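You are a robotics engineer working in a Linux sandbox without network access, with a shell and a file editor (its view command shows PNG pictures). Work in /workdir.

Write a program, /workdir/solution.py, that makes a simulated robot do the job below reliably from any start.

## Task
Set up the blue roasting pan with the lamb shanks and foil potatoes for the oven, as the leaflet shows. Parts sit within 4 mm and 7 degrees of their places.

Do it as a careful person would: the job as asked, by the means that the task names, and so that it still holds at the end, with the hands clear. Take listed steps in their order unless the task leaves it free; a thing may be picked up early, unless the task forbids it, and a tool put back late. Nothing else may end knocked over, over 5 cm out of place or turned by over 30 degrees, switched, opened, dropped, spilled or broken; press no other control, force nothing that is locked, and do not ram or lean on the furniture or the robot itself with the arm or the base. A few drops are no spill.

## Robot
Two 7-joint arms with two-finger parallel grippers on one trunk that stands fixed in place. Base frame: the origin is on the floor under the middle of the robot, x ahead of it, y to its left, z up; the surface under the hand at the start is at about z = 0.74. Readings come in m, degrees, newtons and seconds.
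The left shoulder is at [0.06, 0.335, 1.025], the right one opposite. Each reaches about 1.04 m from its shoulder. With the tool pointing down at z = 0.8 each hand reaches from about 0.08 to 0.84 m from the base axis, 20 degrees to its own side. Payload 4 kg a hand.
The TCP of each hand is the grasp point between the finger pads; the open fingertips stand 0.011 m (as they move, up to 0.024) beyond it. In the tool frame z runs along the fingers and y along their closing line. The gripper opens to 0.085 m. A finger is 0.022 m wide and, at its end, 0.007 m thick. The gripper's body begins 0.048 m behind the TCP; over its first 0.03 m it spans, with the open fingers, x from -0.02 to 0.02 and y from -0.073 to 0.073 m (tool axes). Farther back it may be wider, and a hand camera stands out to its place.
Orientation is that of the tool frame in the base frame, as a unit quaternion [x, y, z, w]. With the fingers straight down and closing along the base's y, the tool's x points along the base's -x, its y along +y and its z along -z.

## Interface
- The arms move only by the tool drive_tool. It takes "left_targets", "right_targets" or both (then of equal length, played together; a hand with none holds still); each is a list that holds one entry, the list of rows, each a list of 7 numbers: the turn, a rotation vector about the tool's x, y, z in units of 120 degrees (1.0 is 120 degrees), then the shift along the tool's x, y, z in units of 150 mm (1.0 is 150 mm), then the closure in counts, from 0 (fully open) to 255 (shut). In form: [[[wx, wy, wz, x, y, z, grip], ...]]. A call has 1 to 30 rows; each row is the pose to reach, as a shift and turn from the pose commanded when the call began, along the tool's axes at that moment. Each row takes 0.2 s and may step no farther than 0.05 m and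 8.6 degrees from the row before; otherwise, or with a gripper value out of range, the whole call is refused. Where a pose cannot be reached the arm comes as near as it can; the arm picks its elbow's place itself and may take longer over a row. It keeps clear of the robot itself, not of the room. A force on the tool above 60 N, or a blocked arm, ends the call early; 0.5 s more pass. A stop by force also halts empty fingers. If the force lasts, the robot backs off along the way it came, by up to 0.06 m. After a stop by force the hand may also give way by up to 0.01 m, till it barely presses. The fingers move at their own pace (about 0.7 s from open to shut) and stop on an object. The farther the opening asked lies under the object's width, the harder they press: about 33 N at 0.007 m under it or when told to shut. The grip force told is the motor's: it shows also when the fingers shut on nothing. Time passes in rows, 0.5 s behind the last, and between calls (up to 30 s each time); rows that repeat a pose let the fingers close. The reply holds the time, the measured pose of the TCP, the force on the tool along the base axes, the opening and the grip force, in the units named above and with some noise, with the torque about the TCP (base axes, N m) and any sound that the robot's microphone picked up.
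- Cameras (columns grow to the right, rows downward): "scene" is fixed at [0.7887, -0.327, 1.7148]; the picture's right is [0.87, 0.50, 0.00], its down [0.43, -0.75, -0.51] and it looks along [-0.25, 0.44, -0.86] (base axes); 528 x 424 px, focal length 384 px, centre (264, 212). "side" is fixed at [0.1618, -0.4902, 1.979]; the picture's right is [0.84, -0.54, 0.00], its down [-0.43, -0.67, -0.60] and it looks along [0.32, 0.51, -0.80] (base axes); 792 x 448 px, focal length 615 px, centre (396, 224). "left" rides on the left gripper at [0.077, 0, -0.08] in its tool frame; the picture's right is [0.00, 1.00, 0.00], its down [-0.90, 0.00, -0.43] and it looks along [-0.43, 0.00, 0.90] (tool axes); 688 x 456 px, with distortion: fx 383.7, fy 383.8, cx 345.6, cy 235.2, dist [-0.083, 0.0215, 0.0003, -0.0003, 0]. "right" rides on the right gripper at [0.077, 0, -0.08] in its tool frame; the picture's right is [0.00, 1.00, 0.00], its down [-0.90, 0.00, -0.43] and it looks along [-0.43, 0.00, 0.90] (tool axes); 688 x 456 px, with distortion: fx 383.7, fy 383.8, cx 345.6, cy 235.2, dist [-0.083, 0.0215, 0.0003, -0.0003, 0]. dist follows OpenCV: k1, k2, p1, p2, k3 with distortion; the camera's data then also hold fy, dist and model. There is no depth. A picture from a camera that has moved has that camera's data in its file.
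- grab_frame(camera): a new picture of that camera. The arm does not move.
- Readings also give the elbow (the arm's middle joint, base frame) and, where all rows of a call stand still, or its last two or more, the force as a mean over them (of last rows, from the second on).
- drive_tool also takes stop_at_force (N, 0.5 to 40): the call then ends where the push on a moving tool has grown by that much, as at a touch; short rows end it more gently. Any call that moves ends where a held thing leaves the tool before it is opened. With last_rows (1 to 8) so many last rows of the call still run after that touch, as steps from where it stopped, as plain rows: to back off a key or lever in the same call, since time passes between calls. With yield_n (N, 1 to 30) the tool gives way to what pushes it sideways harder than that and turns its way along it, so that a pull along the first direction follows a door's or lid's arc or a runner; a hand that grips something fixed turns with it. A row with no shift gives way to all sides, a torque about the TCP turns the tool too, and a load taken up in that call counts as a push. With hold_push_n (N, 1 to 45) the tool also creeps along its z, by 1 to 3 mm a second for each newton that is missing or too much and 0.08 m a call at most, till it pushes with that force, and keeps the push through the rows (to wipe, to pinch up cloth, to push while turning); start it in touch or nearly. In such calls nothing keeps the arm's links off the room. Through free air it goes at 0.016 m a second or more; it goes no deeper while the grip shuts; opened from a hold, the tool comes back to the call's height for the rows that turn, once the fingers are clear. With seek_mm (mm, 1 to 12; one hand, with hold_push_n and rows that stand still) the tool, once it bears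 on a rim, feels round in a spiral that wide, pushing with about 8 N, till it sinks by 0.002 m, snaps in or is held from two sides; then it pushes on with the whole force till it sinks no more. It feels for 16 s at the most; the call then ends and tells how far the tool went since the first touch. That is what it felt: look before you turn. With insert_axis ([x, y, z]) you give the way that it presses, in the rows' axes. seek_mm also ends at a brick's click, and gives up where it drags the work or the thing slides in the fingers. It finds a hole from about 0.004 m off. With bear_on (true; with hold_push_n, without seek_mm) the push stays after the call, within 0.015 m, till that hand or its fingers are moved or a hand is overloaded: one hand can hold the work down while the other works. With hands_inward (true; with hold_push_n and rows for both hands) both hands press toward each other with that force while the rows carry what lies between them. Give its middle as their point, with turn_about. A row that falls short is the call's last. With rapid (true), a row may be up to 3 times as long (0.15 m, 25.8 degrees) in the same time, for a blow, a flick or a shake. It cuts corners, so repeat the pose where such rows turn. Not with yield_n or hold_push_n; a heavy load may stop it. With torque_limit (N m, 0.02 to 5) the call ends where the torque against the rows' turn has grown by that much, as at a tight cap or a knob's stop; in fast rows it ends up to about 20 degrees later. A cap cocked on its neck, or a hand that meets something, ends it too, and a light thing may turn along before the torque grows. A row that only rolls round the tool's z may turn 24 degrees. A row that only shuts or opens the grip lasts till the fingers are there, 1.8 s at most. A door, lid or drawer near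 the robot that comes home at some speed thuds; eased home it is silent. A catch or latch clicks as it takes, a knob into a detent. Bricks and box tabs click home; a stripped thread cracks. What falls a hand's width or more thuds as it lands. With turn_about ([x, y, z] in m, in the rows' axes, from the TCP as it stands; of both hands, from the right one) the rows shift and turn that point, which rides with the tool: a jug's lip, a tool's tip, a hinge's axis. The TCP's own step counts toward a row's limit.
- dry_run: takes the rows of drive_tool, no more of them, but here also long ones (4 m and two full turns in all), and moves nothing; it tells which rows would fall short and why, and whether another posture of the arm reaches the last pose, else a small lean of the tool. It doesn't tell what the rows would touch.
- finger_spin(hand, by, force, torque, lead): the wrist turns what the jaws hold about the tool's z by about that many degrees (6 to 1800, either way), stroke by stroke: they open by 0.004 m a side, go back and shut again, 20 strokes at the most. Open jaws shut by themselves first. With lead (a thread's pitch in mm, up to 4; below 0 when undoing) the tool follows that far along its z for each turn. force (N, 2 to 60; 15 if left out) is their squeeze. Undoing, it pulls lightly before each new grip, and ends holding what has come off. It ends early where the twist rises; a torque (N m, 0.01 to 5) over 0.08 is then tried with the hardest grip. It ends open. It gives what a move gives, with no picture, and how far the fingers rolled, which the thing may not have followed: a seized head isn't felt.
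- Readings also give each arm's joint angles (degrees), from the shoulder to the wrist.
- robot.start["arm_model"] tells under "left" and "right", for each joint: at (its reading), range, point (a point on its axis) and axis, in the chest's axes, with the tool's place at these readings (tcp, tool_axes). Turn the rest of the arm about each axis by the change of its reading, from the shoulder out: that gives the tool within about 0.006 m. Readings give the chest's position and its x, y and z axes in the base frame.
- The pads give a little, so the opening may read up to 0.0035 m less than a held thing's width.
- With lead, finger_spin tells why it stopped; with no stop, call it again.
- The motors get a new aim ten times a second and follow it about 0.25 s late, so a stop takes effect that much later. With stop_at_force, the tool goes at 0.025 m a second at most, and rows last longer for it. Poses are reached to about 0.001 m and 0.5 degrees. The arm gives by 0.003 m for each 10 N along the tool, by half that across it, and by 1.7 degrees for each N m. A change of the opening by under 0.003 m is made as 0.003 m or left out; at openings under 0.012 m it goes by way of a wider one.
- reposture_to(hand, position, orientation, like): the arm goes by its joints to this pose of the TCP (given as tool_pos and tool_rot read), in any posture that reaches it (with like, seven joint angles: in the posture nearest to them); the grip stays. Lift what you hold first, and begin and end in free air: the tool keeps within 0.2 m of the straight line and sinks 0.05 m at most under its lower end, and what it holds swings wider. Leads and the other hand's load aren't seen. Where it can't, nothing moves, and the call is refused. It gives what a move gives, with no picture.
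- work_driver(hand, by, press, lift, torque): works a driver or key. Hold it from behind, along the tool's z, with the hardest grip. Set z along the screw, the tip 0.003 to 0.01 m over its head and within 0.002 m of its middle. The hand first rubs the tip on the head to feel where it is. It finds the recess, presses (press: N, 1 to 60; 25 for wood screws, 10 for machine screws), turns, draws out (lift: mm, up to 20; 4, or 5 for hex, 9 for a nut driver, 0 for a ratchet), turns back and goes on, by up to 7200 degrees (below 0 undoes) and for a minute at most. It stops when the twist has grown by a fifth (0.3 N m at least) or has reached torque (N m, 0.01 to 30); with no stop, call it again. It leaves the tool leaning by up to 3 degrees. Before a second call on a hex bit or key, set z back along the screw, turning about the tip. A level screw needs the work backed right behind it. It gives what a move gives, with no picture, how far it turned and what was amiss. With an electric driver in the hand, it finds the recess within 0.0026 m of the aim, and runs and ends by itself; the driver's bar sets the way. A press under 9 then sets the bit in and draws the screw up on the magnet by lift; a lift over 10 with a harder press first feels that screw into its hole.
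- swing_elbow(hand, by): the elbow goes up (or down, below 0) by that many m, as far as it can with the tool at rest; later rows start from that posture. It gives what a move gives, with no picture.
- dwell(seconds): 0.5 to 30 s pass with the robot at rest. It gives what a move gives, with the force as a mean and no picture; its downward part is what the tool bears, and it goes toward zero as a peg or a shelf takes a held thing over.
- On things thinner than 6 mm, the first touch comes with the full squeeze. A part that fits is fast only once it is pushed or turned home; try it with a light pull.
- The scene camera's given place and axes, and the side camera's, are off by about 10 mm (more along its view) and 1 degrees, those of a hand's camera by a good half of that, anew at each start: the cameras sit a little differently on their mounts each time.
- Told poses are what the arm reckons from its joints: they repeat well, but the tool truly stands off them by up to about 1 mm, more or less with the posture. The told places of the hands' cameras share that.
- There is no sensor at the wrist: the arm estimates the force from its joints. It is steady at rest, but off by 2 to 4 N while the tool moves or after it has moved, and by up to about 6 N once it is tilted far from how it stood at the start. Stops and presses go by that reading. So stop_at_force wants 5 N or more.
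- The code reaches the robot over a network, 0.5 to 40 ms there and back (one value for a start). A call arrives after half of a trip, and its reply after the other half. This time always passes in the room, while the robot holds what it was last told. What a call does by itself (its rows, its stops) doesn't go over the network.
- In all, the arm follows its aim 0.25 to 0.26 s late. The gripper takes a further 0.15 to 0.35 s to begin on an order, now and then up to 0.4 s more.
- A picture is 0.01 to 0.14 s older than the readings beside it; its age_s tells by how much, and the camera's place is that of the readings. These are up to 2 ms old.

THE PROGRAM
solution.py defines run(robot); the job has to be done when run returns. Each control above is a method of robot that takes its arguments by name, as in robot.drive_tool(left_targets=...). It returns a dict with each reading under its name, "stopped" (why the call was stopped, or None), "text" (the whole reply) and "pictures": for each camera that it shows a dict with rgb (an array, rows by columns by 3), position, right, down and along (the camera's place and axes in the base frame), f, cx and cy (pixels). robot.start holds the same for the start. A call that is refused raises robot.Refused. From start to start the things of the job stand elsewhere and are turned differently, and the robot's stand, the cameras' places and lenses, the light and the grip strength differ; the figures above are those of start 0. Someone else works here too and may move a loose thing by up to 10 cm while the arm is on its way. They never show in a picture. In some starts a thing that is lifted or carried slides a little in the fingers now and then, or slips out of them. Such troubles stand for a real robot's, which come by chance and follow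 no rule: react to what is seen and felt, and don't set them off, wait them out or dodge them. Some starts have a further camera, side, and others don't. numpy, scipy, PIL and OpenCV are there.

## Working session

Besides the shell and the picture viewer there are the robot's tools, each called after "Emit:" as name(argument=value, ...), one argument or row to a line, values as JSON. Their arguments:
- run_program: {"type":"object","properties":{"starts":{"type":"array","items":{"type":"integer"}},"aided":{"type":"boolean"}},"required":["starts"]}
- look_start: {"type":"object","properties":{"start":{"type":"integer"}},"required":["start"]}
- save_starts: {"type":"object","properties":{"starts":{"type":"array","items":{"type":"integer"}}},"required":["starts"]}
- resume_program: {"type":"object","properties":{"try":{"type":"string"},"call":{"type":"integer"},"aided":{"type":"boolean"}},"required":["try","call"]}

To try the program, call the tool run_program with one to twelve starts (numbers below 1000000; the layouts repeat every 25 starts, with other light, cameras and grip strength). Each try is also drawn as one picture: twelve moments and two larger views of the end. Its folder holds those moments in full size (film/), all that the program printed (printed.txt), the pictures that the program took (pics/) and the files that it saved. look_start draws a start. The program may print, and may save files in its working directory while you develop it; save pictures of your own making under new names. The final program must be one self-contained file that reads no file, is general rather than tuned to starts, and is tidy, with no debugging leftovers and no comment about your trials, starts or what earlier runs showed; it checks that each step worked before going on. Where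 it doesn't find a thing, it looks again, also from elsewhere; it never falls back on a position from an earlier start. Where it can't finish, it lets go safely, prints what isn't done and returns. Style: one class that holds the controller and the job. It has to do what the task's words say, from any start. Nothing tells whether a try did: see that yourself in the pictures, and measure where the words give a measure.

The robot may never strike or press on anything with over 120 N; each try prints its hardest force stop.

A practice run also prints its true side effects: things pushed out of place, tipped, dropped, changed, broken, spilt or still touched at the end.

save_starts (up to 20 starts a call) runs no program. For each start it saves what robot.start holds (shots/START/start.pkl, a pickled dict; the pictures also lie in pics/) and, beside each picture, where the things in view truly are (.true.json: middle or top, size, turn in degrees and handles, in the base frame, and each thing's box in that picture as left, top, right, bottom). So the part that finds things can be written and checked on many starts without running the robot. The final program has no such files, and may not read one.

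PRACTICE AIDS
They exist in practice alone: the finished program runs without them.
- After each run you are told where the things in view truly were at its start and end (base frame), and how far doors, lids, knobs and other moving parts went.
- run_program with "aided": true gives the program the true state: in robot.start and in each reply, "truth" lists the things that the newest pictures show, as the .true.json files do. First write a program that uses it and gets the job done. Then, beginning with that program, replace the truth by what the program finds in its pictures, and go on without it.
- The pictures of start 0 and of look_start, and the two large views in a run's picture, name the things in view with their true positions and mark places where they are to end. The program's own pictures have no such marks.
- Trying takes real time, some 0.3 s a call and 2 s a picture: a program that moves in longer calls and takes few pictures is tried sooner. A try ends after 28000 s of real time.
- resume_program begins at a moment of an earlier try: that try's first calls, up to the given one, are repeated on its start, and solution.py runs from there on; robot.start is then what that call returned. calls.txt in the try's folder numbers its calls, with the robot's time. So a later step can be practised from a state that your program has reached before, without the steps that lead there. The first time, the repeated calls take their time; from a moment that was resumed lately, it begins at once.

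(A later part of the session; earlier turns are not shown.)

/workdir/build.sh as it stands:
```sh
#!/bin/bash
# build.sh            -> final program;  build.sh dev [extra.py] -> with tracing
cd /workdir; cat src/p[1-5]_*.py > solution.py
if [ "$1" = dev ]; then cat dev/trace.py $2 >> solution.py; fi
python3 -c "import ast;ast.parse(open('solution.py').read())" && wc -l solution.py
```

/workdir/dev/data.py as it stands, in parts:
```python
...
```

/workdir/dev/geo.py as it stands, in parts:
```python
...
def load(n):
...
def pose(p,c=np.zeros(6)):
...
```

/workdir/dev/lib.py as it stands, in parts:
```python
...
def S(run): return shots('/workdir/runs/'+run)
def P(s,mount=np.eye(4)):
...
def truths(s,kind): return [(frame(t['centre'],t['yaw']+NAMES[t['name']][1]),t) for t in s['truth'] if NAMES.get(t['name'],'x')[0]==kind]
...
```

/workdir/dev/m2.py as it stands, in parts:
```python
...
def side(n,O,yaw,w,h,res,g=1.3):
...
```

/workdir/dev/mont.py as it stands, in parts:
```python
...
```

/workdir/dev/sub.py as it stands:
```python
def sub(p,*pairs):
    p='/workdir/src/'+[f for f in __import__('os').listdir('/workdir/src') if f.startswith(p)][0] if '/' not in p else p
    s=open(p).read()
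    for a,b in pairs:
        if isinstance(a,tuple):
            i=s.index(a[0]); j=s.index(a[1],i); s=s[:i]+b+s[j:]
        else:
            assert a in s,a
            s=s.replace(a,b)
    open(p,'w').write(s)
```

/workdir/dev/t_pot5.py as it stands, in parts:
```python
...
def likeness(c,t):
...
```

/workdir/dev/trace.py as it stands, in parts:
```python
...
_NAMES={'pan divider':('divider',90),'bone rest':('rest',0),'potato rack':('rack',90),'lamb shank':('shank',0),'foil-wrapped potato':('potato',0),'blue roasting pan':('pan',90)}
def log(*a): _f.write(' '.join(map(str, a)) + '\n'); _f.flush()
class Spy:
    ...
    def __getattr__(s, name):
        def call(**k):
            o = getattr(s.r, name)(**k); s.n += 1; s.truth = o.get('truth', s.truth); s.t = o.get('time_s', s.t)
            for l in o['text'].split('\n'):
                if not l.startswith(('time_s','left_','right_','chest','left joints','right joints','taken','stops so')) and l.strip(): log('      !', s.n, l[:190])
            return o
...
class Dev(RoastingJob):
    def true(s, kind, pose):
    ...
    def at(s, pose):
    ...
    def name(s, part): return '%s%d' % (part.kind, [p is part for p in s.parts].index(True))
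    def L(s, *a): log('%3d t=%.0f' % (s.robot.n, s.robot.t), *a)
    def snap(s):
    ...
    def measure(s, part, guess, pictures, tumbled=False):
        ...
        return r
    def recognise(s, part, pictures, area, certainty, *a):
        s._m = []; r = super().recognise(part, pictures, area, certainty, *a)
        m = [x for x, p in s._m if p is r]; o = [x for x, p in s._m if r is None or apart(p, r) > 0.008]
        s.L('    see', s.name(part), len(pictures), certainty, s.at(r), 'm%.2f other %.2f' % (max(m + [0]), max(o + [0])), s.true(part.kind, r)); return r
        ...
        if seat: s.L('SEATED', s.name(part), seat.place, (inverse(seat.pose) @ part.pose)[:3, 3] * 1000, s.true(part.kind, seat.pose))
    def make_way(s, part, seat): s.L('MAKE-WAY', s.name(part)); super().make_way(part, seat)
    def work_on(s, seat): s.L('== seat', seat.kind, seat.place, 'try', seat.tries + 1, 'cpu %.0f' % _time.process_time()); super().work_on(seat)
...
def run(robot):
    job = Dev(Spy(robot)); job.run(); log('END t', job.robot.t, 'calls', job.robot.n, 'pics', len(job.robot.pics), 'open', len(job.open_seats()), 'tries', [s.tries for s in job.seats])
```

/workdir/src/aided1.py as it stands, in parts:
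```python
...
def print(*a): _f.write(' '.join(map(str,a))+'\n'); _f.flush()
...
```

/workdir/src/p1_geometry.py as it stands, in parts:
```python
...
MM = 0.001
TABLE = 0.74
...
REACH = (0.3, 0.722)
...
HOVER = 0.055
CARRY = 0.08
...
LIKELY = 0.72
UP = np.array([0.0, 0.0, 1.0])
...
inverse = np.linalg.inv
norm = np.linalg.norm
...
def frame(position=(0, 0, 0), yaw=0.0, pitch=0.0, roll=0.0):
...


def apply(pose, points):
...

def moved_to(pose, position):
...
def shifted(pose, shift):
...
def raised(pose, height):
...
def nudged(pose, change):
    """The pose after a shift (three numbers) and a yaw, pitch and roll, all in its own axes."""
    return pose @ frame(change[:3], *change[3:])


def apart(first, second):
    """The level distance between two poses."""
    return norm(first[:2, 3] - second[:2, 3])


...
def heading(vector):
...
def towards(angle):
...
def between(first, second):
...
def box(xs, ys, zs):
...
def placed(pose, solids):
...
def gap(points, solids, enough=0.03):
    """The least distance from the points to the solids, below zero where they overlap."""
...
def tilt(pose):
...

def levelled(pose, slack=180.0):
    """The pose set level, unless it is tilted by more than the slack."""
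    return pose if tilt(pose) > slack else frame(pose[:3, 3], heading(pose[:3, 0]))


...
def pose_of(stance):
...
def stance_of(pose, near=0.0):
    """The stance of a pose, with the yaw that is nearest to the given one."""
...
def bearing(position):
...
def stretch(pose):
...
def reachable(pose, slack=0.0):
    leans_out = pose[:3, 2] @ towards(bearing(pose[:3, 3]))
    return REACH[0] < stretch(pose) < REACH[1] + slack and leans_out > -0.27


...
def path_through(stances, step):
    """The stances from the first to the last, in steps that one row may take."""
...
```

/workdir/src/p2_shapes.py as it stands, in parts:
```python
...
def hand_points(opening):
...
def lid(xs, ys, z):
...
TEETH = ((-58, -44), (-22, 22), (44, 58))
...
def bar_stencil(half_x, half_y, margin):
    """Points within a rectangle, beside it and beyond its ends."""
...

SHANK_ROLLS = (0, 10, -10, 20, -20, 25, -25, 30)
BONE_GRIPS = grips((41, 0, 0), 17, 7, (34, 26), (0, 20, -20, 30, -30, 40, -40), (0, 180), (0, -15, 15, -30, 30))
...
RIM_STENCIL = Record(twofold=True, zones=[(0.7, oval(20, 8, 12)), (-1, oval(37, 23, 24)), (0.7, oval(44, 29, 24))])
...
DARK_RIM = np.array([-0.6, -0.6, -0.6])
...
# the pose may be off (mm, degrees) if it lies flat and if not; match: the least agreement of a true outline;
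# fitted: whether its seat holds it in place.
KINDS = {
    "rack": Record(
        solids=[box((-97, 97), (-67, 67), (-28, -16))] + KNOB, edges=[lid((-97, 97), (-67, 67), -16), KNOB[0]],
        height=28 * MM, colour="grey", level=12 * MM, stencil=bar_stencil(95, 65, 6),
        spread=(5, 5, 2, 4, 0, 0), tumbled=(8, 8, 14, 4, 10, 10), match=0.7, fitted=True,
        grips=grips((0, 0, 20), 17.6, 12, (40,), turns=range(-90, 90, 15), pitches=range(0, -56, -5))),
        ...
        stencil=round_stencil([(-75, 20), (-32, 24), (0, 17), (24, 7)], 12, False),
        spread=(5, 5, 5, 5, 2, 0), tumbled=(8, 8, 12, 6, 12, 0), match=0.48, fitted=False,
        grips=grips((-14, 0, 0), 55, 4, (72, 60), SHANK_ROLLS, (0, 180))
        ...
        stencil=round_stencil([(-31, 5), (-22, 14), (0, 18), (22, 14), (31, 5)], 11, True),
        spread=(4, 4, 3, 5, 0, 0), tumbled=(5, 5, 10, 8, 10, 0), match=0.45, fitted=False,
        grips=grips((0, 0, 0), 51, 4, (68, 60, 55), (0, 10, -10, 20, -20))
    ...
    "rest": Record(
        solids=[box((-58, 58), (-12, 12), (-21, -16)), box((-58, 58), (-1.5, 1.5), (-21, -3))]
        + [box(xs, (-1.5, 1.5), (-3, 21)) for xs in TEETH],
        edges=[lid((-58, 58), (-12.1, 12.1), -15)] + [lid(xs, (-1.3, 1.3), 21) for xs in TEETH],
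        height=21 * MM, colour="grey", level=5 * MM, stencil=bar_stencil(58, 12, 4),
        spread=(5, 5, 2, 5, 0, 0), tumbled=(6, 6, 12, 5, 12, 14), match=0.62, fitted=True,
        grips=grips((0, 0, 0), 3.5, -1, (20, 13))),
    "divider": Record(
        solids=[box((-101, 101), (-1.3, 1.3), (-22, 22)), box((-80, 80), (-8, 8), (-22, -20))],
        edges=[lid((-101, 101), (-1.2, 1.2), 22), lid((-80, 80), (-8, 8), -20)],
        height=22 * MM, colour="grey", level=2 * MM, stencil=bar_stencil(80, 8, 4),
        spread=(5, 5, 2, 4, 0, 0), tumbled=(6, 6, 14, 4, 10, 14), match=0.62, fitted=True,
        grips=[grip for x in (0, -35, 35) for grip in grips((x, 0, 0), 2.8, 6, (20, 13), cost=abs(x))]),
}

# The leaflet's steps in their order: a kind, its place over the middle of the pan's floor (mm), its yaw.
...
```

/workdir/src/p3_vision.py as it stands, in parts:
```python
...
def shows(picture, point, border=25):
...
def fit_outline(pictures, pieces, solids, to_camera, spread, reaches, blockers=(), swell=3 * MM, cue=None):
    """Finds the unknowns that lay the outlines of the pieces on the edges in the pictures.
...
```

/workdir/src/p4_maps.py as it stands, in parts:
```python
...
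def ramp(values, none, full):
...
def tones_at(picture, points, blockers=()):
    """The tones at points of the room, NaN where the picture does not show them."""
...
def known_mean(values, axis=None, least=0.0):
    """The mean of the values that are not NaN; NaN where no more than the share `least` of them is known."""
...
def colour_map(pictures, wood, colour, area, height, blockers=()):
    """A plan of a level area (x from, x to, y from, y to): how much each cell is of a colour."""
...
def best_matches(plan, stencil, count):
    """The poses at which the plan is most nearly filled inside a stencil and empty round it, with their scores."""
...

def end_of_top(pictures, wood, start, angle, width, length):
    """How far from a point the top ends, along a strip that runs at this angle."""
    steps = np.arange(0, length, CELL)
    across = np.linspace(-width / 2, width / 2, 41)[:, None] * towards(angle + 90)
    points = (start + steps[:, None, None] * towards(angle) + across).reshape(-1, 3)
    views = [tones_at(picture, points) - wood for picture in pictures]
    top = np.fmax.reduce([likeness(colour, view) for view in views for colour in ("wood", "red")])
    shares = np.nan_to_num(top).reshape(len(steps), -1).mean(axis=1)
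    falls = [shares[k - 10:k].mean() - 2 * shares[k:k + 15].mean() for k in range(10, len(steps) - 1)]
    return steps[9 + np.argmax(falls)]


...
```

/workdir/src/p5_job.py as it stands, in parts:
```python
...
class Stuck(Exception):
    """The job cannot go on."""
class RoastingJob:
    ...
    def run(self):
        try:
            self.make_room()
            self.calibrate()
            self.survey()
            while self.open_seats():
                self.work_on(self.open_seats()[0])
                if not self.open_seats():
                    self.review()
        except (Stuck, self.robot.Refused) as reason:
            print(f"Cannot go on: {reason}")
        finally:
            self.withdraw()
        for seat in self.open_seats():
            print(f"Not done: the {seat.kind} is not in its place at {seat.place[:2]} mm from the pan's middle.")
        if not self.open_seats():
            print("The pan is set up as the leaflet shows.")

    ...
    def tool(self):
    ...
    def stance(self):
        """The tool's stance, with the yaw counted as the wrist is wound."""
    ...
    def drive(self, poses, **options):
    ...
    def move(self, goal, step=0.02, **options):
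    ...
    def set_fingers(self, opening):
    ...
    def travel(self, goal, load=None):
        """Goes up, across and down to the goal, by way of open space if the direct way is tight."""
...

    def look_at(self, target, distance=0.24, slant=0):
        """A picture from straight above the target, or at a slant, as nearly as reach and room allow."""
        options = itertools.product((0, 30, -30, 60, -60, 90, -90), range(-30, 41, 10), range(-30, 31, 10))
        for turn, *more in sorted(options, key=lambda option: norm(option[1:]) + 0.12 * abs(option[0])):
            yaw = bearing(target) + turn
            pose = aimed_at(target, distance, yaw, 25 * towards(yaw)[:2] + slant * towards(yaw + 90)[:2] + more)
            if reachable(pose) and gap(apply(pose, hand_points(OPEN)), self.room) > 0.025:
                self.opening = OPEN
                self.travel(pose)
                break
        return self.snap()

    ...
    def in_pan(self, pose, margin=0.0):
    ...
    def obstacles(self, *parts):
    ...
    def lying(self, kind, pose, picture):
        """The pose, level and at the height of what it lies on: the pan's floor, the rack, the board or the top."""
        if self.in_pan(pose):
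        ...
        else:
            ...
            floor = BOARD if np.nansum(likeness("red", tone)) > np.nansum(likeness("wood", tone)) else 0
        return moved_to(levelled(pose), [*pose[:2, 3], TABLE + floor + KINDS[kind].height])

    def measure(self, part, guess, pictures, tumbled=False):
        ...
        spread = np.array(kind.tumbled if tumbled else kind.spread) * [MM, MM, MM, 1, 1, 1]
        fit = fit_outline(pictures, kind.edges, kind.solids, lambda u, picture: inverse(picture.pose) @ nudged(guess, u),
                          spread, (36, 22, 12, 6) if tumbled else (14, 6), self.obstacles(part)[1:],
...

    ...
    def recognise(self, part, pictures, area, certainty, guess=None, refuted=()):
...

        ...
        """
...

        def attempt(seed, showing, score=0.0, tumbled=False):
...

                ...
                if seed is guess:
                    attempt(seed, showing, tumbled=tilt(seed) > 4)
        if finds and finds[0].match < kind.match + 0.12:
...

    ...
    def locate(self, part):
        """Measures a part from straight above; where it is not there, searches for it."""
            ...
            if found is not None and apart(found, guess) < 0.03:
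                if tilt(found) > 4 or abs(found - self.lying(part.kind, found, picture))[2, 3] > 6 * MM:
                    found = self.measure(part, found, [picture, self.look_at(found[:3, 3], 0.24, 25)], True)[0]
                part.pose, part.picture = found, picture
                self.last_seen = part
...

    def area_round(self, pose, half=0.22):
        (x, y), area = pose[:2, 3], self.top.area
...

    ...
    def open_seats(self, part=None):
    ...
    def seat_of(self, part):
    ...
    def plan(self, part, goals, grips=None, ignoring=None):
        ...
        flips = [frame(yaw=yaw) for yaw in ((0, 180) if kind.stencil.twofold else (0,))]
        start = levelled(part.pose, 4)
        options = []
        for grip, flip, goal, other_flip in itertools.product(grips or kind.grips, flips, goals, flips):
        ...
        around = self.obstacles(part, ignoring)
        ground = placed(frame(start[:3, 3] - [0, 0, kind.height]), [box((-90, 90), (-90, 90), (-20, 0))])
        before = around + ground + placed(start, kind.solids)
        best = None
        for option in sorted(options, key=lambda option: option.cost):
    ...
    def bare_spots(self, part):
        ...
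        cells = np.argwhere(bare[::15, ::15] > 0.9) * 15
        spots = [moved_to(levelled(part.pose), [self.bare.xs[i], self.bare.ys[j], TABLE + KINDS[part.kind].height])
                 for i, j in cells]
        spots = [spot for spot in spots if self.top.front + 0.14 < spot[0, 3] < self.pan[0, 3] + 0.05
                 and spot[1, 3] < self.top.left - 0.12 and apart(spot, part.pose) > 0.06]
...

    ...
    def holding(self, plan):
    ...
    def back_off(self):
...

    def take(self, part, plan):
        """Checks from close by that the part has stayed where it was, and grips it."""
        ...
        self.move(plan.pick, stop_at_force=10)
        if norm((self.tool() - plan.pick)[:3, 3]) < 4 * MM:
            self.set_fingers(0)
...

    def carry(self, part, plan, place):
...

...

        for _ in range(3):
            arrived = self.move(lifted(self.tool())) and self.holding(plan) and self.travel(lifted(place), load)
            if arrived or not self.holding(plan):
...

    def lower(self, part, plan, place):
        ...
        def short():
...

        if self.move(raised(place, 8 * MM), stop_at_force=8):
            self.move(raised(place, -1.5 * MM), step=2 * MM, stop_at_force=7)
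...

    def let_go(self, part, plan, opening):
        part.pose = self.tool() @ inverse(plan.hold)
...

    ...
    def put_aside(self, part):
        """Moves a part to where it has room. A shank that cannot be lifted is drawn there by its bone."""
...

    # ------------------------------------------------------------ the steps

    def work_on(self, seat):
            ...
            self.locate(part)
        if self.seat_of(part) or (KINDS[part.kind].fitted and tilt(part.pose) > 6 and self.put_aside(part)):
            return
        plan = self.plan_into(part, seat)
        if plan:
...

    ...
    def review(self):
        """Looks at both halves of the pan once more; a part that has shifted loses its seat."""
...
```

View /workdir/view/a.png

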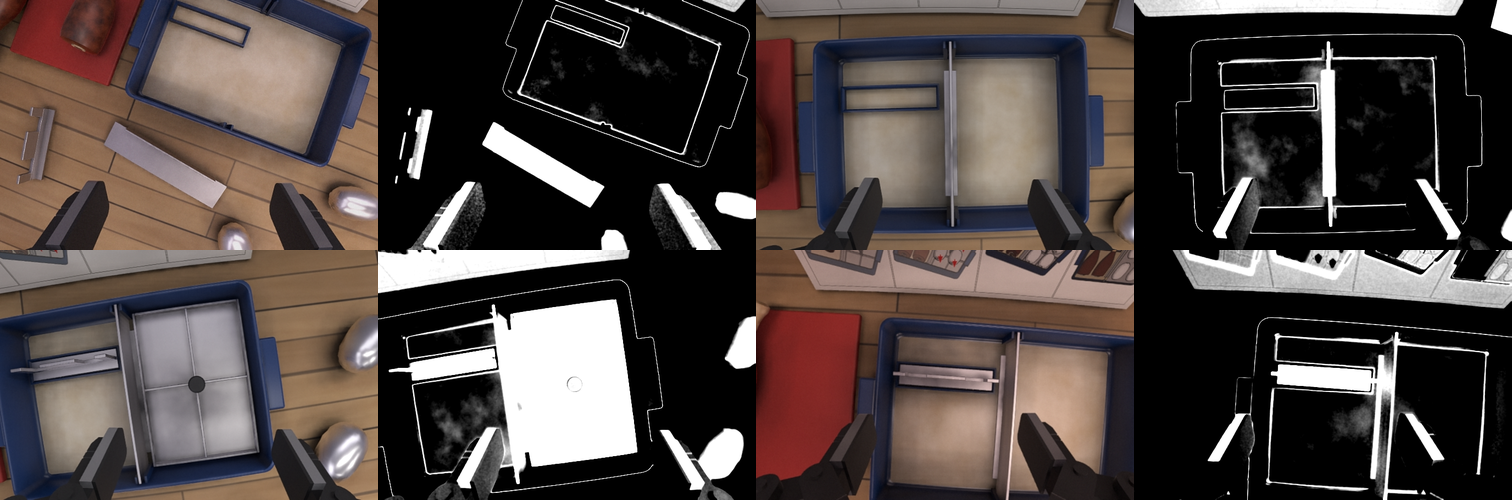

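```bash
cd /workdir/dev && cp -r ../src ../dev/src_v1 && cat > e1.py <<'E'
from sub import sub
sub('p1',
('''    """The pose after a shift (three numbers) and a yaw, pitch and roll, all in its own axes."""
    return pose @ frame(change[:3], *change[3:])
''','''    """The pose after a shift (three numbers) and a yaw, pitch and roll, all in its own axes."""
    return pose @ frame(change[:3], *change[3:])


def nudged_level(pose, change):
    """The same, in level axes that have the pose's heading."""
    return nudged(levelled(pose), change) @ inverse(levelled(pose)) @ pose
'''),
('''    return REACH[0] < stretch(pose) < REACH[1] + slack and leans_out > -0.27
''','''    return REACH[0] < stretch(pose) < REACH[1] + slack and leans_out > -0.27 and pose[2, 2] < -0.5
'''),
)
sub('p2',
('''SHANK_ROLLS =''','''def on_its_side(roll, height, solids, half_length, foot):
    """How a thin part lies when it has fallen over. Its foot is given by its half width, bottom and top.

    Fingertips that press on the upper edge of the foot and draw it down in an arc stand the part up again.
    """
    half, bottom, top = foot
    pivot, lip, peak = apply(frame(roll=roll), [[0, -half, bottom], [0, half, top], [0, half, bottom]])
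    angles = np.radians(np.linspace(heading((lip - pivot)[1:]), 20, 16))
    arc = norm(lip - pivot) * MM * np.c_[0 * angles, np.cos(angles), np.sin(np.minimum(angles, math.pi / 2))]
    presses = [grip for x in (0, -25, 25)
               for grip in grips((x, lip[1] + 8.5, peak[2]), 30, -3, (30,), turns=(90, -90), pitches=(0,), cost=abs(x))]
    for press in presses:
        press.pose = frame(roll=-roll) @ press.pose
    return Record(roll=roll, height=height * MM, level=(height + 1) * MM, edges=solids,
                  stencil=bar_stencil(half_length, 21.5, 4), arc=arc - arc[0], presses=presses)


def foot_grips(foot, xs):
    """Ways to pinch the upper edge of the foot of a part that lies on its side."""
    half, bottom, top = foot
    return [grip for x in xs for turn in (0, 180)
            for grip in grips((x, half, (bottom + top) / 2), top - bottom, half - 3.3, (22, 14), (turn - 90,), (turn,),
                              cost=abs(x) - 60)]


DIVIDER = [box((-101, 101), (-1.3, 1.3), (-22, 22)), box((-80, 80), (-8, 8), (-22, -20))]
DIVIDER_FOOT = (8, -22, -20)
REST = ([box((-58, 58), (-12, 12), (-21, -16)), box((-58, 58), (-1.5, 1.5), (-21, -3))]
        + [box(xs, (-1.5, 1.5), (-3, 21)) for xs in TEETH])
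REST_FOOT = (12, -21, -16)
SHANK_ROLLS ='''),
('''# fitted: whether its seat holds it in place.
''','''# fitted: whether its seat holds it in place; side: how it lies if it can fall over.
'''),
('match=0.7, fitted=True,','match=0.7, fitted=True, side=None,'),
('match=0.48, fitted=False,','match=0.48, fitted=False, side=None,'),
('match=0.45, fitted=False,','match=0.45, fitted=False, side=None,'),
('''        solids=[box((-58, 58), (-12, 12), (-21, -16)), box((-58, 58), (-1.5, 1.5), (-21, -3))]
        + [box(xs, (-1.5, 1.5), (-3, 21)) for xs in TEETH],
        edges=[lid(''','''        solids=REST, edges=[lid('''),
('''        grips=grips((0, 0, 0), 3.5, -1, (20, 13))),''','''        side=on_its_side(105.8, 7.2, REST, 58, REST_FOOT),
        grips=grips((0, 0, 0), 3.5, -1, (20, 13), THIN_ROLLS) + foot_grips(REST_FOOT, (0, -30, 30))),'''),
('''        solids=[box((-101, 101), (-1.3, 1.3), (-22, 22)), box((-80, 80), (-8, 8), (-22, -20))],
        edges=[lid(''','''        solids=DIVIDER, edges=[lid('''),
('''        grips=[grip for x in (0, -35, 35) for grip in grips((x, 0, 0), 2.8, 6, (20, 13), cost=abs(x))]),
}
''','''        side=on_its_side(99, 4.75, DIVIDER, 101, DIVIDER_FOOT),
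        grips=[grip for x in (0, -35, 35) for grip in grips((x, 0, 0), 2.8, 6, (20, 13), cost=abs(x))]
        + foot_grips(DIVIDER_FOOT, (0, -35, 35))),
}
'''),
(', THIN_ROLLS)',')'),
)
s=open('/workdir/src/p2_shapes.py').read()
s+='''

def posture_of(kind, pose):
    """Upright or on its side, whichever is nearer."""
    return kind.side if kind.side and tilt(pose) > 50 else kind


def resting(kind, pose, floor):
    """The pose in which a thing comes to lie on a level floor at this height."""
    posture = posture_of(kind, pose)
    roll = 0 if posture is kind else math.copysign(posture.roll, pose[2, 1])
    return frame([*pose[:2, 3], floor + posture.height], heading(pose[:3, 0]), 0, roll)


def askew(kind, pose):
    """How far a thing is from lying flat."""
    return between(pose[2, :3], resting(kind, pose, 0)[2, :3])
'''
open('/workdir/src/p2_shapes.py','w').write(s)
sub('p4',
('''def end_of_top(''','''def colour_share(picture, wood, kind, pose, blockers):
    """How much of the upper face of a thing at this pose has the colour that it should have."""
    posture = posture_of(kind, pose)
    face = posture.stencil.zones[0][1]
    face = np.c_[face, np.full(len(face), posture.level - posture.height)]
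    points = apply(pose @ inverse(resting(kind, pose, 0)) @ levelled(resting(kind, pose, 0)), face)
    if posture is kind and kind.side:
        blockers = blockers + placed(pose, kind.solids)
    return known_mean(likeness(kind.colour, tones_at(picture, points, blockers) - wood))


def end_of_top('''))
E
python3 e1.py && cat > t_share.py <<'E'
from lib import *
import collections
R=collections.defaultdict(list)
for run in ['010_start0','010_start1','010_start9','009_start0']:
    m,pan,wood=pickle.load(open(f'../runs/{run}/cal.pkl','rb'))
    for s in S(run):
        if not s['tag'].startswith(('look_at/locate','take')): continue
        p=P(s,m)
        for k,K in KINDS.items():
            for T,t in truths(s,k):
                if t['tilt']>90: T=T@frame(roll=99)
                if apart(p.pose,T)<0.12 and shows(p,T[:3,3]):
                    R[k,s['tag'][:4]].append(round(float(colour_share(p,wood,K,T,[])),2))
for k,v in R.items(): print(k,sorted(v)[:14],len(v))
for k in ('divider','rest'):
    K=KINDS[k]; print(K.side.arc[::3]*1000); T=frame([0,0,K.side.height],roll=K.side.roll)
    print('low',min(apply(T,q.corners)[:,2].min() for q in K.solids)*1000)
    for g in K.side.presses[:2]+[g for g in K.grips if g.point[1] and g.point[0]==0][::7]:
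        W=T@g.pose; print(W[:3,3]*1000,W[:3,2],W[:3,1],g.cost,gap(apply(W,hand_points(g.openings[-1])),placed(T,K.solids))*1000)
E
python3 t_share.py
```

```text
('divider', 'look') [0.83, 0.83, 0.89, 0.96, 0.96, 0.98, 1.0, 1.0, 1.0, 1.0, 1.0, 1.0, 1.0, 1.0] 31
('divider', 'take') [1.0, 1.0, 1.0, 1.0, 1.0, 1.0] 6
('rest', 'look') [0.61, 0.61, 0.62, 0.62, 0.63, 0.63, 0.63, 0.64, 0.65, 0.65, 0.65, 0.67, 0.81, 0.81] 21
('rest', 'take') [0.77, 1.0, 1.0, 1.0] 4
('rack', 'look') [0.87, 0.87, 0.87, 0.91, 0.94, 0.94, 0.95, 0.95, 0.95, 0.96, 0.96, 0.96, 0.96, 0.96] 28
('rack', 'take') [0.67, 0.67, 0.9, 0.95, 0.99, 0.99, 1.0] 7
('shank', 'look') [0.91, 0.93, 0.93, 0.93, 0.93, 0.93, 0.95, 0.95, 0.95, 0.95, 0.96, 0.98, 0.98, 0.98] 23
('shank', 'take') [0.92, 0.97, 0.98, 1.0, 1.0, 1.0] 6
('potato', 'look') [0.9, 0.93, 0.93, 0.93, 0.93, 0.94, 0.94, 0.94, 0.95, 0.95, 0.95, 0.95, 0.96, 0.96] 69
('potato', 'take') [0.9, 0.93, 0.94, 0.95, 0.95, 0.96, 0.96, 0.96, 0.97, 0.97, 0.98, 0.99, 1.0, 1.0] 18
[[  0.     0.     0.  ]
 [  0.     4.79  -0.  ]
 [  0.     9.55  -0.82]
 [  0.    13.85  -3.01]
 [  0.    17.32  -6.37]
 [  0.    19.63 -10.61]]
low -0.022817423956485
[ 0.   27.   42.55] [ 0.  0. -1.] [ 1. -0.  0.] 0.0 2.8027786210396664
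[ 0.   27.   42.55] [ 0.  0. -1.] [-1. -0.  0.] 0.0 2.8027786210396664
[ 0.   16.46 35.07] [ 0.    0.16 -0.99] [ 0.   -0.99 -0.16] 12.0 1.8422476149711409
[ 0.   16.46 35.07] [-0.    0.16 -0.99] [0.   0.99 0.16] 12.0 1.8422476149711409
[[  0.     0.     0.  ]
 [  0.     7.91   0.  ]
 [  0.    16.22  -0.49]
 [  0.    23.96  -3.5 ]
 [  0.    30.26  -8.92]
 [  0.    34.38 -16.13]]
low 0.009868030297763113
[ 0.   20.63 50.92] [ 0. -0. -1.] [ 1. -0. -0.] 0.0 2.631007325029744
[ 0.   20.63 50.92] [ 0. -0. -1.] [-1. -0. -0.] 0.0 2.631007325029744
[ 0.   10.32 38.67] [ 0.    0.27 -0.96] [ 0.   -0.96 -0.27] 12.0 1.7408939550735656
[ 0.   10.32 38.67] [-0.    0.27 -0.96] [0.   0.96 0.27] 12.0 1.7408939550735656
```

```bash
cd /workdir/dev && cat > e2.py <<'E'
from sub import sub
sub('p1',
(('def levelled(pose, slack','\n\n# ----'),'''def levelled(pose):
    return frame(pose[:3, 3], heading(pose[:3, 0]))
'''))
s=open('/workdir/src/p2_shapes.py').read()
s+='''

def steadied(kind, pose):
    """The pose set flat, unless it is clearly askew."""
    return pose if askew(kind, pose) > 4 else moved_to(resting(kind, pose, 0), pose[:3, 3])
'''
open('/workdir/src/p2_shapes.py','w').write(s)
sub('p5',
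('''            while self.open_seats():
                self.work_on(self.open_seats()[0])
                if not self.open_seats():
                    self.review()
''','''            self.fill_seats()
            for _ in range(3):
                self.review()
                if not self.open_seats():
                    break
                self.fill_seats()
'''),
('''    def look_at(self, target, distance=0.24, slant=0):
        """A picture from straight above the target, or at a slant, as nearly as reach and room allow."""''',
'''    def look_at(self, target, distance=0.24, slant=(0, 0)):
        """A picture from straight above the target, or at a slant, as nearly as reach and room allow."""'''),
('25 * towards(yaw)[:2] + slant * towards(yaw + 90)[:2] + more)','25 * towards(yaw)[:2] + slant + more)'),
('''        """The pose, level and at the height''','''        """The pose, flat and at the height'''),
('''        return moved_to(levelled(pose), [*pose[:2, 3], TABLE + floor + KINDS[kind].height])
''','''        return resting(KINDS[kind], pose, TABLE + floor)
'''),
(('        fit = fit_outline(pictures, kind.edges','    def recognise('),'''        blockers = self.obstacles(part)[1:]
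        fit = fit_outline(pictures, posture_of(kind, guess).edges, kind.solids,
                          lambda u, picture: inverse(picture.pose) @ nudged_level(guess, u), spread,
                          (36, 22, 12, 6) if tumbled else (14, 6), blockers, cue=DARK_RIM if foil else None)
        pose = nudged_level(guess, fit.unknowns)
        colour = np.nan_to_num(colour_share(pictures[0], self.wood, kind, pose, blockers), nan=0.4)
        return pose, fit.match * min(1.0, fit.share / 0.35) * ramp(colour, 0.1, 0.5)

    def seeds(self, part, pictures, area, guess):
        """Rough poses at which the part may be: where its colour and shape show, at the guess, in a seat nearby."""
        kind, blockers = KINDS[part.kind], self.obstacles(part)[1:]
        plan = colour_map(pictures, self.wood, kind.colour, area, TABLE + kind.level, blockers)
        seeds = best_matches(plan, kind.stencil, 5)
        if kind.side:
            seeds += [(pose @ frame(yaw=yaw, roll=kind.side.roll), score)
                      for pose, score in best_matches(plan, kind.side.stencil, 3) for yaw in (0, 180)]
        seeds.sort(key=lambda seed: -seed[1])
        if guess is not None:
            seeds += [(guess, 0)] + [(seat.pose, 0) for seat in self.open_seats(part) if apart(seat.pose, guess) < 0.1]
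            if part.kind == "potato" and self.in_pan(guess, 0.05):
                plan = colour_map(pictures, self.wood, "bright", self.area_round(self.pan, 0.15), plan.height, blockers)
                seeds += [(pose, 0) for pose, _ in best_matches(plan, RIM_STENCIL, 8) if self.in_pan(pose)]
        return seeds

'''),
('attempt(seed, showing, tumbled=tilt(seed) > 4)','attempt(seed, showing, tumbled=askew(kind, seed) > 4)'),
('''                if tilt(found) > 4 or abs(found - self.lying(part.kind, found, picture))[2, 3] > 6 * MM:
                    found = self.measure(part, found, [picture, self.look_at(found[:3, 3], 0.24, 25)], True)[0]
''','''                if tilt(found) > 4 or abs(found - self.lying(part.kind, found, picture))[2, 3] > 6 * MM:
                    found = self.measure_tumbled(part, found, picture)
'''),
('''    def area_round(''','''    def measure_tumbled(self, part, pose, picture):
        """The pose of a part that does not stand level, from two more pictures taken from either side of it."""
        across = towards(heading(pose[:3, 0]) + 90)[:2]
        pictures = [picture] + [self.look_at(pose[:3, 3], 0.24, slant * across) for slant in (-28, 28)]
        guesses = [pose]
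        if KINDS[part.kind].side:
            flat = steadied(KINDS[part.kind], pose @ inverse(pose) @ pose)
            upright = flat @ frame(roll=-math.degrees(math.atan2(flat[2, 1], flat[2, 2])))
            guesses += [upright @ frame(roll=roll) for roll in (-100, -65, -30, 0, 30, 65, 100)]
        best = max((self.measure(part, guess, pictures, True) for guess in guesses), key=lambda found: found[1])
        return self.measure(part, best[0], pictures, True)[0]

    def area_round('''),
('''            flat = steadied(KINDS[part.kind], pose @ inverse(pose) @ pose)
            upright = flat @ frame(roll=-math.degrees(math.atan2(flat[2, 1], flat[2, 2])))
''','''            upright = pose @ frame(roll=-math.degrees(math.atan2(pose[2, 1], pose[2, 2])))
'''),
('''        start = levelled(part.pose, 4)
''','''        start = steadied(kind, part.pose)
'''),
('''        ground = placed(frame(start[:3, 3] - [0, 0, kind.height]), [box((-90, 90), (-90, 90), (-20, 0))])
        before = around + ground + placed(start, kind.solids)
''','''        own = placed(start, kind.solids)
        lowest = min(piece.corners[:, 2].min() for piece in own)
        before = around + own + placed(frame([*start[:2, 3], lowest]), [box((-90, 90), (-90, 90), (-20, 0))])
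'''),
('''        spots = [moved_to(levelled(part.pose), [self.bare.xs[i], self.bare.ys[j], TABLE + KINDS[part.kind].height])
                 for i, j in cells]
''','''        flat = resting(KINDS[part.kind], part.pose, TABLE)
        spots = [moved_to(flat, [self.bare.xs[i], self.bare.ys[j], flat[2, 3]]) for i, j in cells]
'''),
(('    def take(self, part, plan):','        if norm((self.tool() - plan.pick)'),'''    def close_in(self, part, plan):
        """Brings the fingers to a part, if a look from close by shows that it has stayed where it was."""
        kind = KINDS[part.kind]
        self.opening = plan.opening
        self.travel(plan.pick @ frame([0, 0, -HOVER]))
        picture = self.snap()
        pose, match = self.measure(part, part.pose, [picture])
        if match < LIKELY * kind.match or apart(pose, part.pose) > 9 * MM:
            return False
        part.pose = self.measure(part, part.pose, [part.picture, picture])[0]
        plan.pick = steadied(kind, part.pose) @ plan.hold
        self.move(plan.pick @ frame([0, 0, -0.04]))
        self.move(plan.pick, stop_at_force=10)
        return True

    def take(self, part, plan):
        if not self.close_in(part, plan):
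            return False
'''),
('''        for _ in range(3):
            arrived =''','''        if apart(self.tool(), place) < 9 * MM and between(self.tool()[:3, 0], place[:3, 0]) < 15:
            return self.move(raised(self.tool(), 8 * MM)) and self.holding(plan)
        for _ in range(3):
            arrived ='''),
(('        if self.move(raised(place, 8 * MM), stop','    def let_go('),'''        fitted = KINDS[part.kind].fitted
        bottom = raised(place, -2 * MM if fitted else -6 * MM)
        if self.move(raised(place, 8 * MM), stop_at_force=8):
            self.move(bottom, step=1.6 * MM, stop_at_force=6)
        if short() > 2.5 * MM and self.holding(plan):
            if fitted and self.in_pan(place):
                down = (self.tool()[:3, :3].T @ [0, 0, -1]).tolist()
                self.drive([self.tool()] * 2, hold_push_n=12, seek_mm=4, insert_axis=down)
            else:
                self.move(bottom, step=1.6 * MM, stop_at_force=7)
        if short() > 9 * MM:
            return False
        if not fitted and self.holding(plan):
            # What has slid in leaning fingers bears early, and lies aside by a matching amount.
            slide = UP - place[2, 1] * place[:3, 1]
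            aside = shifted(place, slide / slide[2] * short())
            self.drive([raised(self.tool(), 3 * MM), raised(aside, 3 * MM), raised(aside, 1.5 * MM)])
        return True

'''),
('''    # ------------------------------------------------------------ the steps
''','''    def stand_up(self, part):
        """Rolls a thin part that lies flat on its side back on to its foot; False if there is no room for that."""
        kind = KINDS[part.kind]
        if posture_of(kind, part.pose) is kind or askew(kind, part.pose) > 4:
            return False
        arc = kind.side.arc @ frame(yaw=heading(-part.pose[:3, 2]) - 90)[:3, :3].T
        plan = self.plan(part, [shifted(steadied(kind, part.pose), arc[-1] + [0, 0, 2 * MM])], kind.side.presses)
        if plan is None:
            return False
        if self.close_in(part, plan):
            self.move(raised(plan.pick, -7 * MM), step=1 * MM, stop_at_force=5)
            touch = self.tool()
            self.drive([shifted(touch, shift) for shift in arc])
            self.back_off()
        self.locate(part)
        return True

    # ------------------------------------------------------------ the steps

    def fill_seats(self):
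        while self.open_seats():
            self.work_on(self.open_seats()[0])
'''),
('''        if self.seat_of(part) or (KINDS[part.kind].fitted and tilt(part.pose) > 6 and self.put_aside(part)):
            return
''','''        if self.seat_of(part):
            return
        if KINDS[part.kind].fitted and tilt(part.pose) > 6 and (self.stand_up(part) or self.put_aside(part)):
            return
'''),
)
sub('/workdir/dev/trace.py',
('''            for l in o['text']''','''            if s.hook: s.hook(name)
            for l in o['text']'''),
('''    def make_way(''','''    def stand_up(s, part):
        s.L('STAND-UP?', s.name(part), s.at(part.pose)); r = super().stand_up(part); s.L('STAND-UP', r, s.at(part.pose), s.true(part.kind, part.pose)); return r
    def let_go(s, part, plan, opening):
        super().let_go(part, plan, opening); s.L('  released', s.reply['left_opening'], s.true(part.kind, plan.place @ inverse(plan.hold)))
    def watch(s, name):
        for t in s.robot.truth or []:
            if t['name'] not in _NAMES or s.pan is None: continue
            for seat in s.seats:
                if seat.kind == _NAMES[t['name']][0] and norm(seat.pose[:2, 3] - t['centre'][:2]) < 0.012 and seat.part:
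                    c = np.array(t['centre']); old = getattr(seat, 'c', c); seat.c = c
                    if norm(c - old) > 0.0012: s.L('      PUSHED', seat.kind, seat.place, (c - old) * 1000, name, sys._getframe(3).f_code.co_name, sys._getframe(4).f_code.co_name, sys._getframe(5).f_code.co_name)
    def final(s):
        out = []
        pan = [t for t in s.robot.start.get('truth', []) + (s.robot.truth or []) if t['name'] == 'blue roasting pan']
        for seat in s.seats:
            if pan and hasattr(seat, 'c'): out.append('%s(%.0f,%.0f)' % (seat.kind[:3], *((seat.c[:2] - pan[-1]['centre'][:2]) * 1000 - seat.place[:2])))
        log('FINAL', *out)
    def make_way('''),
("job = Dev(Spy(robot)); job.run();","job = Dev(Spy(robot)); job.robot.hook = job.watch; job.run(); job.final();"),
)
E
python3 e2.py && cat > x_drop.py <<'E'


import random
class Dropper(Dev):
    todo = []
    def carry(s, part, plan, place):
        if s.todo and s.todo[0][0] == part.kind and plan.grip.point[1] == 0 and s.in_pan(place) and not s.in_pan(s.tool()):
            _, f = s.todo.pop(0)
            s.move(raised(s.tool(), CARRY))
            a = s.stance(); b = stance_of(raised(place, CARRY - 0.005), bearing(place[:3, 3]) + 8); b[2] = a[2]
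            path = path_through([a, b], 0.025); n = max(1, int(len(path) * f))
            back, rows = inverse(s.tool()), []
            for k, st in enumerate(path[:n + 3][-28:]):
                P = back @ pose_of(st)
                rows.append(np.r_[Rotation.from_matrix(P[:3, :3]).as_rotvec(degrees=True) / 120, P[:3, 3] / 0.15, 255 if k < n - 2 else 150].tolist())
            s.reply = s.robot.drive_tool(left_targets=[rows]); s.last_seen = None
            s.set_fingers(0); s.L('DROPPED', part.kind, f, s.at(s.tool()), s.true(part.kind, s.tool() @ inverse(plan.hold)))
            return False
        return super().carry(part, plan, place)
    def work_on(s, seat):
        if seat.kind not in s.kinds: raise Stuck('test over')
        if s.todo and s.todo[0][0] == seat.kind: seat.tries = min(seat.tries, 6)
        super().work_on(seat)
def run(robot):
    job = Dropper(Spy(robot)); job.robot.hook = job.watch
    random.seed(int(robot.start['left_tool_pos'][0] * 1e4) + SEED)
    job.kinds = KS; job.todo = [(k, round(random.uniform(*FR), 2)) for k in KS for _ in range(NDROP)]
    job.run(); job.final(); log('END t', job.robot.t, 'calls', job.robot.n, 'open', len(job.open_seats()), 'tries', [s.tries for s in job.seats])
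E
cp x_drop.py x_d1.py; echo "SEED=1; KS=('divider','rest'); FR=(0.1,0.5); NDROP=2" >> x_d1.py; cd .. && ./build.sh dev dev/x_d1.py; grep -h "stopped in row" runs/010_start1/dev.txt | head -1
```

```text
1429 solution.py
      ! 137 stopped in row 4 (left hand): the force on the tool changed by as much as was asked; the commanded pose now lies on the row's line, as far along as the tool got
```

Emit:
run_program(
  starts=[9,3],
  aided=true,
)

```text
start 9: the program ran to its end; ended at 308 s after 176 calls; force stops 0; side effects: none; picture: runs/011_start9/film.png
truly, at the start (base frame, m): pan divider middle [0.455, 0.551, 0.762], turned -156.0 degrees; bone rest middle [0.454, 0.73, 0.761], turned 8.0 degrees; potato rack middle [0.882, 0.185, 0.768], turned -91.0 degrees; lamb shank middle [0.627, 0.856, 0.771], turned 178.0 degrees; lamb shank middle [0.694, 0.7, 0.779], turned -3.0 degrees; foil-wrapped potato middle [0.54, 0.229, 0.764], turned 97.0 degrees; foil-wrapped potato middle [0.479, 0.061, 0.764], turned 170.0 degrees; foil-wrapped potato middle [0.412, 0.383, 0.764], turned 37.0 degrees; foil-wrapped potato middle [0.613, 0.116, 0.764], turned 50.0 degrees; blue roasting pan middle [0.68, 0.465, 0.766], turned -90.0 degrees; flame ring middle [0.58, -0.07, 0.746], turned -90.0 degrees; red meat board middle [0.693, 0.746, 0.745], turned -90.0 degrees; gas knob middle [0.513, -0.16, 0.752], turned -90.0 degrees; gas jet middle [0.515, -0.22, 0.749], turned -90.0 degrees; spill dish middle [0.736, -0.063, 0.749], turned -90.0 degrees
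truly, at the end (base frame, m): pan divider middle [0.681, 0.465, 0.767], turned 90.0 degrees; bone rest middle [0.726, 0.542, 0.766], turned 90.0 degrees; potato rack middle [0.882, 0.185, 0.768], turned -91.0 degrees; lamb shank middle [0.627, 0.856, 0.771], turned 178.0 degrees; lamb shank middle [0.694, 0.7, 0.779], turned -3.0 degrees; foil-wrapped potato middle [0.54, 0.229, 0.764], turned 97.0 degrees; foil-wrapped potato middle [0.479, 0.061, 0.764], turned 170.0 degrees; foil-wrapped potato middle [0.412, 0.383, 0.764], turned 37.0 degrees; foil-wrapped potato middle [0.613, 0.116, 0.764], turned 50.0 degrees; flame cap middle [0.508, -0.433, 0.747], turned -90.0 degrees; blue roasting pan middle [0.68, 0.465, 0.766], turned -90.0 degrees
Cannot go on: test over
Not done: the rack is not in its place at (0, -77) mm from the pan's middle.
Not done: the shank is not in its place at (0, 109) mm from the pan's middle.
Not done: the shank is not in its place at (0, 43) mm from the pan's middle.
Not done: the potato is not in its place at (48, -110) mm from the pan's middle.
Not done: the potato is not in its place at (-48, -110) mm from the pan's middle.
Not done: the potato is not in its place at (48, -44) mm from the pan's middle.
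Not done: the potato is not in its place at (-48, -44) mm from the pan's middle.

start 3: the program ran to its end; ended at 394 s after 203 calls; force stops 0; side effects: none; picture: runs/011_start3/film.png
truly, at the start (base frame, m): pan divider middle [0.518, 0.274, 0.762], turned 8.0 degrees; bone rest middle [0.415, 0.439, 0.761], turned 13.0 degrees; potato rack middle [0.846, 0.004, 0.768], turned -97.0 degrees; lamb shank middle [0.694, 0.643, 0.779], turned 4.0 degrees; lamb shank middle [0.352, 0.598, 0.769], turned 24.0 degrees; foil-wrapped potato middle [0.493, 0.097, 0.764], turned -67.0 degrees; foil-wrapped potato middle [0.438, 0.303, 0.764], turned -119.0 degrees; foil-wrapped potato middle [0.665, 0.061, 0.764], turned -109.0 degrees; foil-wrapped potato middle [0.489, -0.025, 0.764], turned 119.0 degrees; flame ring middle [0.58, -0.22, 0.746], turned -90.0 degrees; blue roasting pan middle [0.68, 0.315, 0.766], turned -90.0 degrees; gas knob middle [0.513, -0.31, 0.752], turned -90.0 degrees; red meat board middle [0.693, 0.597, 0.745], turned -90.0 degrees
truly, at the end (base frame, m): pan divider middle [0.374, -0.155, 0.745], turned -174.0 degrees; bone rest middle [0.415, 0.439, 0.761], turned 13.0 degrees; potato rack middle [0.846, 0.004, 0.768], turned -97.0 degrees; lamb shank middle [0.694, 0.643, 0.779], turned 4.0 degrees; lamb shank middle [0.352, 0.598, 0.769], turned 24.0 degrees; foil-wrapped potato middle [0.493, 0.097, 0.764], turned -67.0 degrees; foil-wrapped potato middle [0.438, 0.303, 0.764], turned -119.0 degrees; foil-wrapped potato middle [0.665, 0.061, 0.764], turned -109.0 degrees; foil-wrapped potato middle [0.489, -0.025, 0.764], turned 119.0 degrees; gas jet middle [0.515, -0.37, 0.749], turned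 -90.0 degrees; blue roasting pan middle [0.68, 0.315, 0.766], turned -90.0 degrees; gas knob middle [0.513, -0.31, 0.752], turned -90.0 degrees; flame cap middle [0.508, -0.583, 0.747], turned -90.0 degrees
Cannot go on: the divider will not go into its place
Not done: the divider is not in its place at (0, 0) mm from the pan's middle.
Not done: the rest is not in its place at (46, 76) mm from the pan's middle.
Not done: the rack is not in its place at (0, -77) mm from the pan's middle.
Not done: the shank is not in its place at (0, 109) mm from the pan's middle.
Not done: the shank is not in its place at (0, 43) mm from the pan's middle.
Not done: the potato is not in its place at (48, -110) mm from the pan's middle.
Not done: the potato is not in its place at (-48, -110) mm from the pan's middle.
Not done: the potato is not in its place at (48, -44) mm from the pan's middle.
Not done: the potato is not in its place at (-48, -44) mm from the pan's middle.
```

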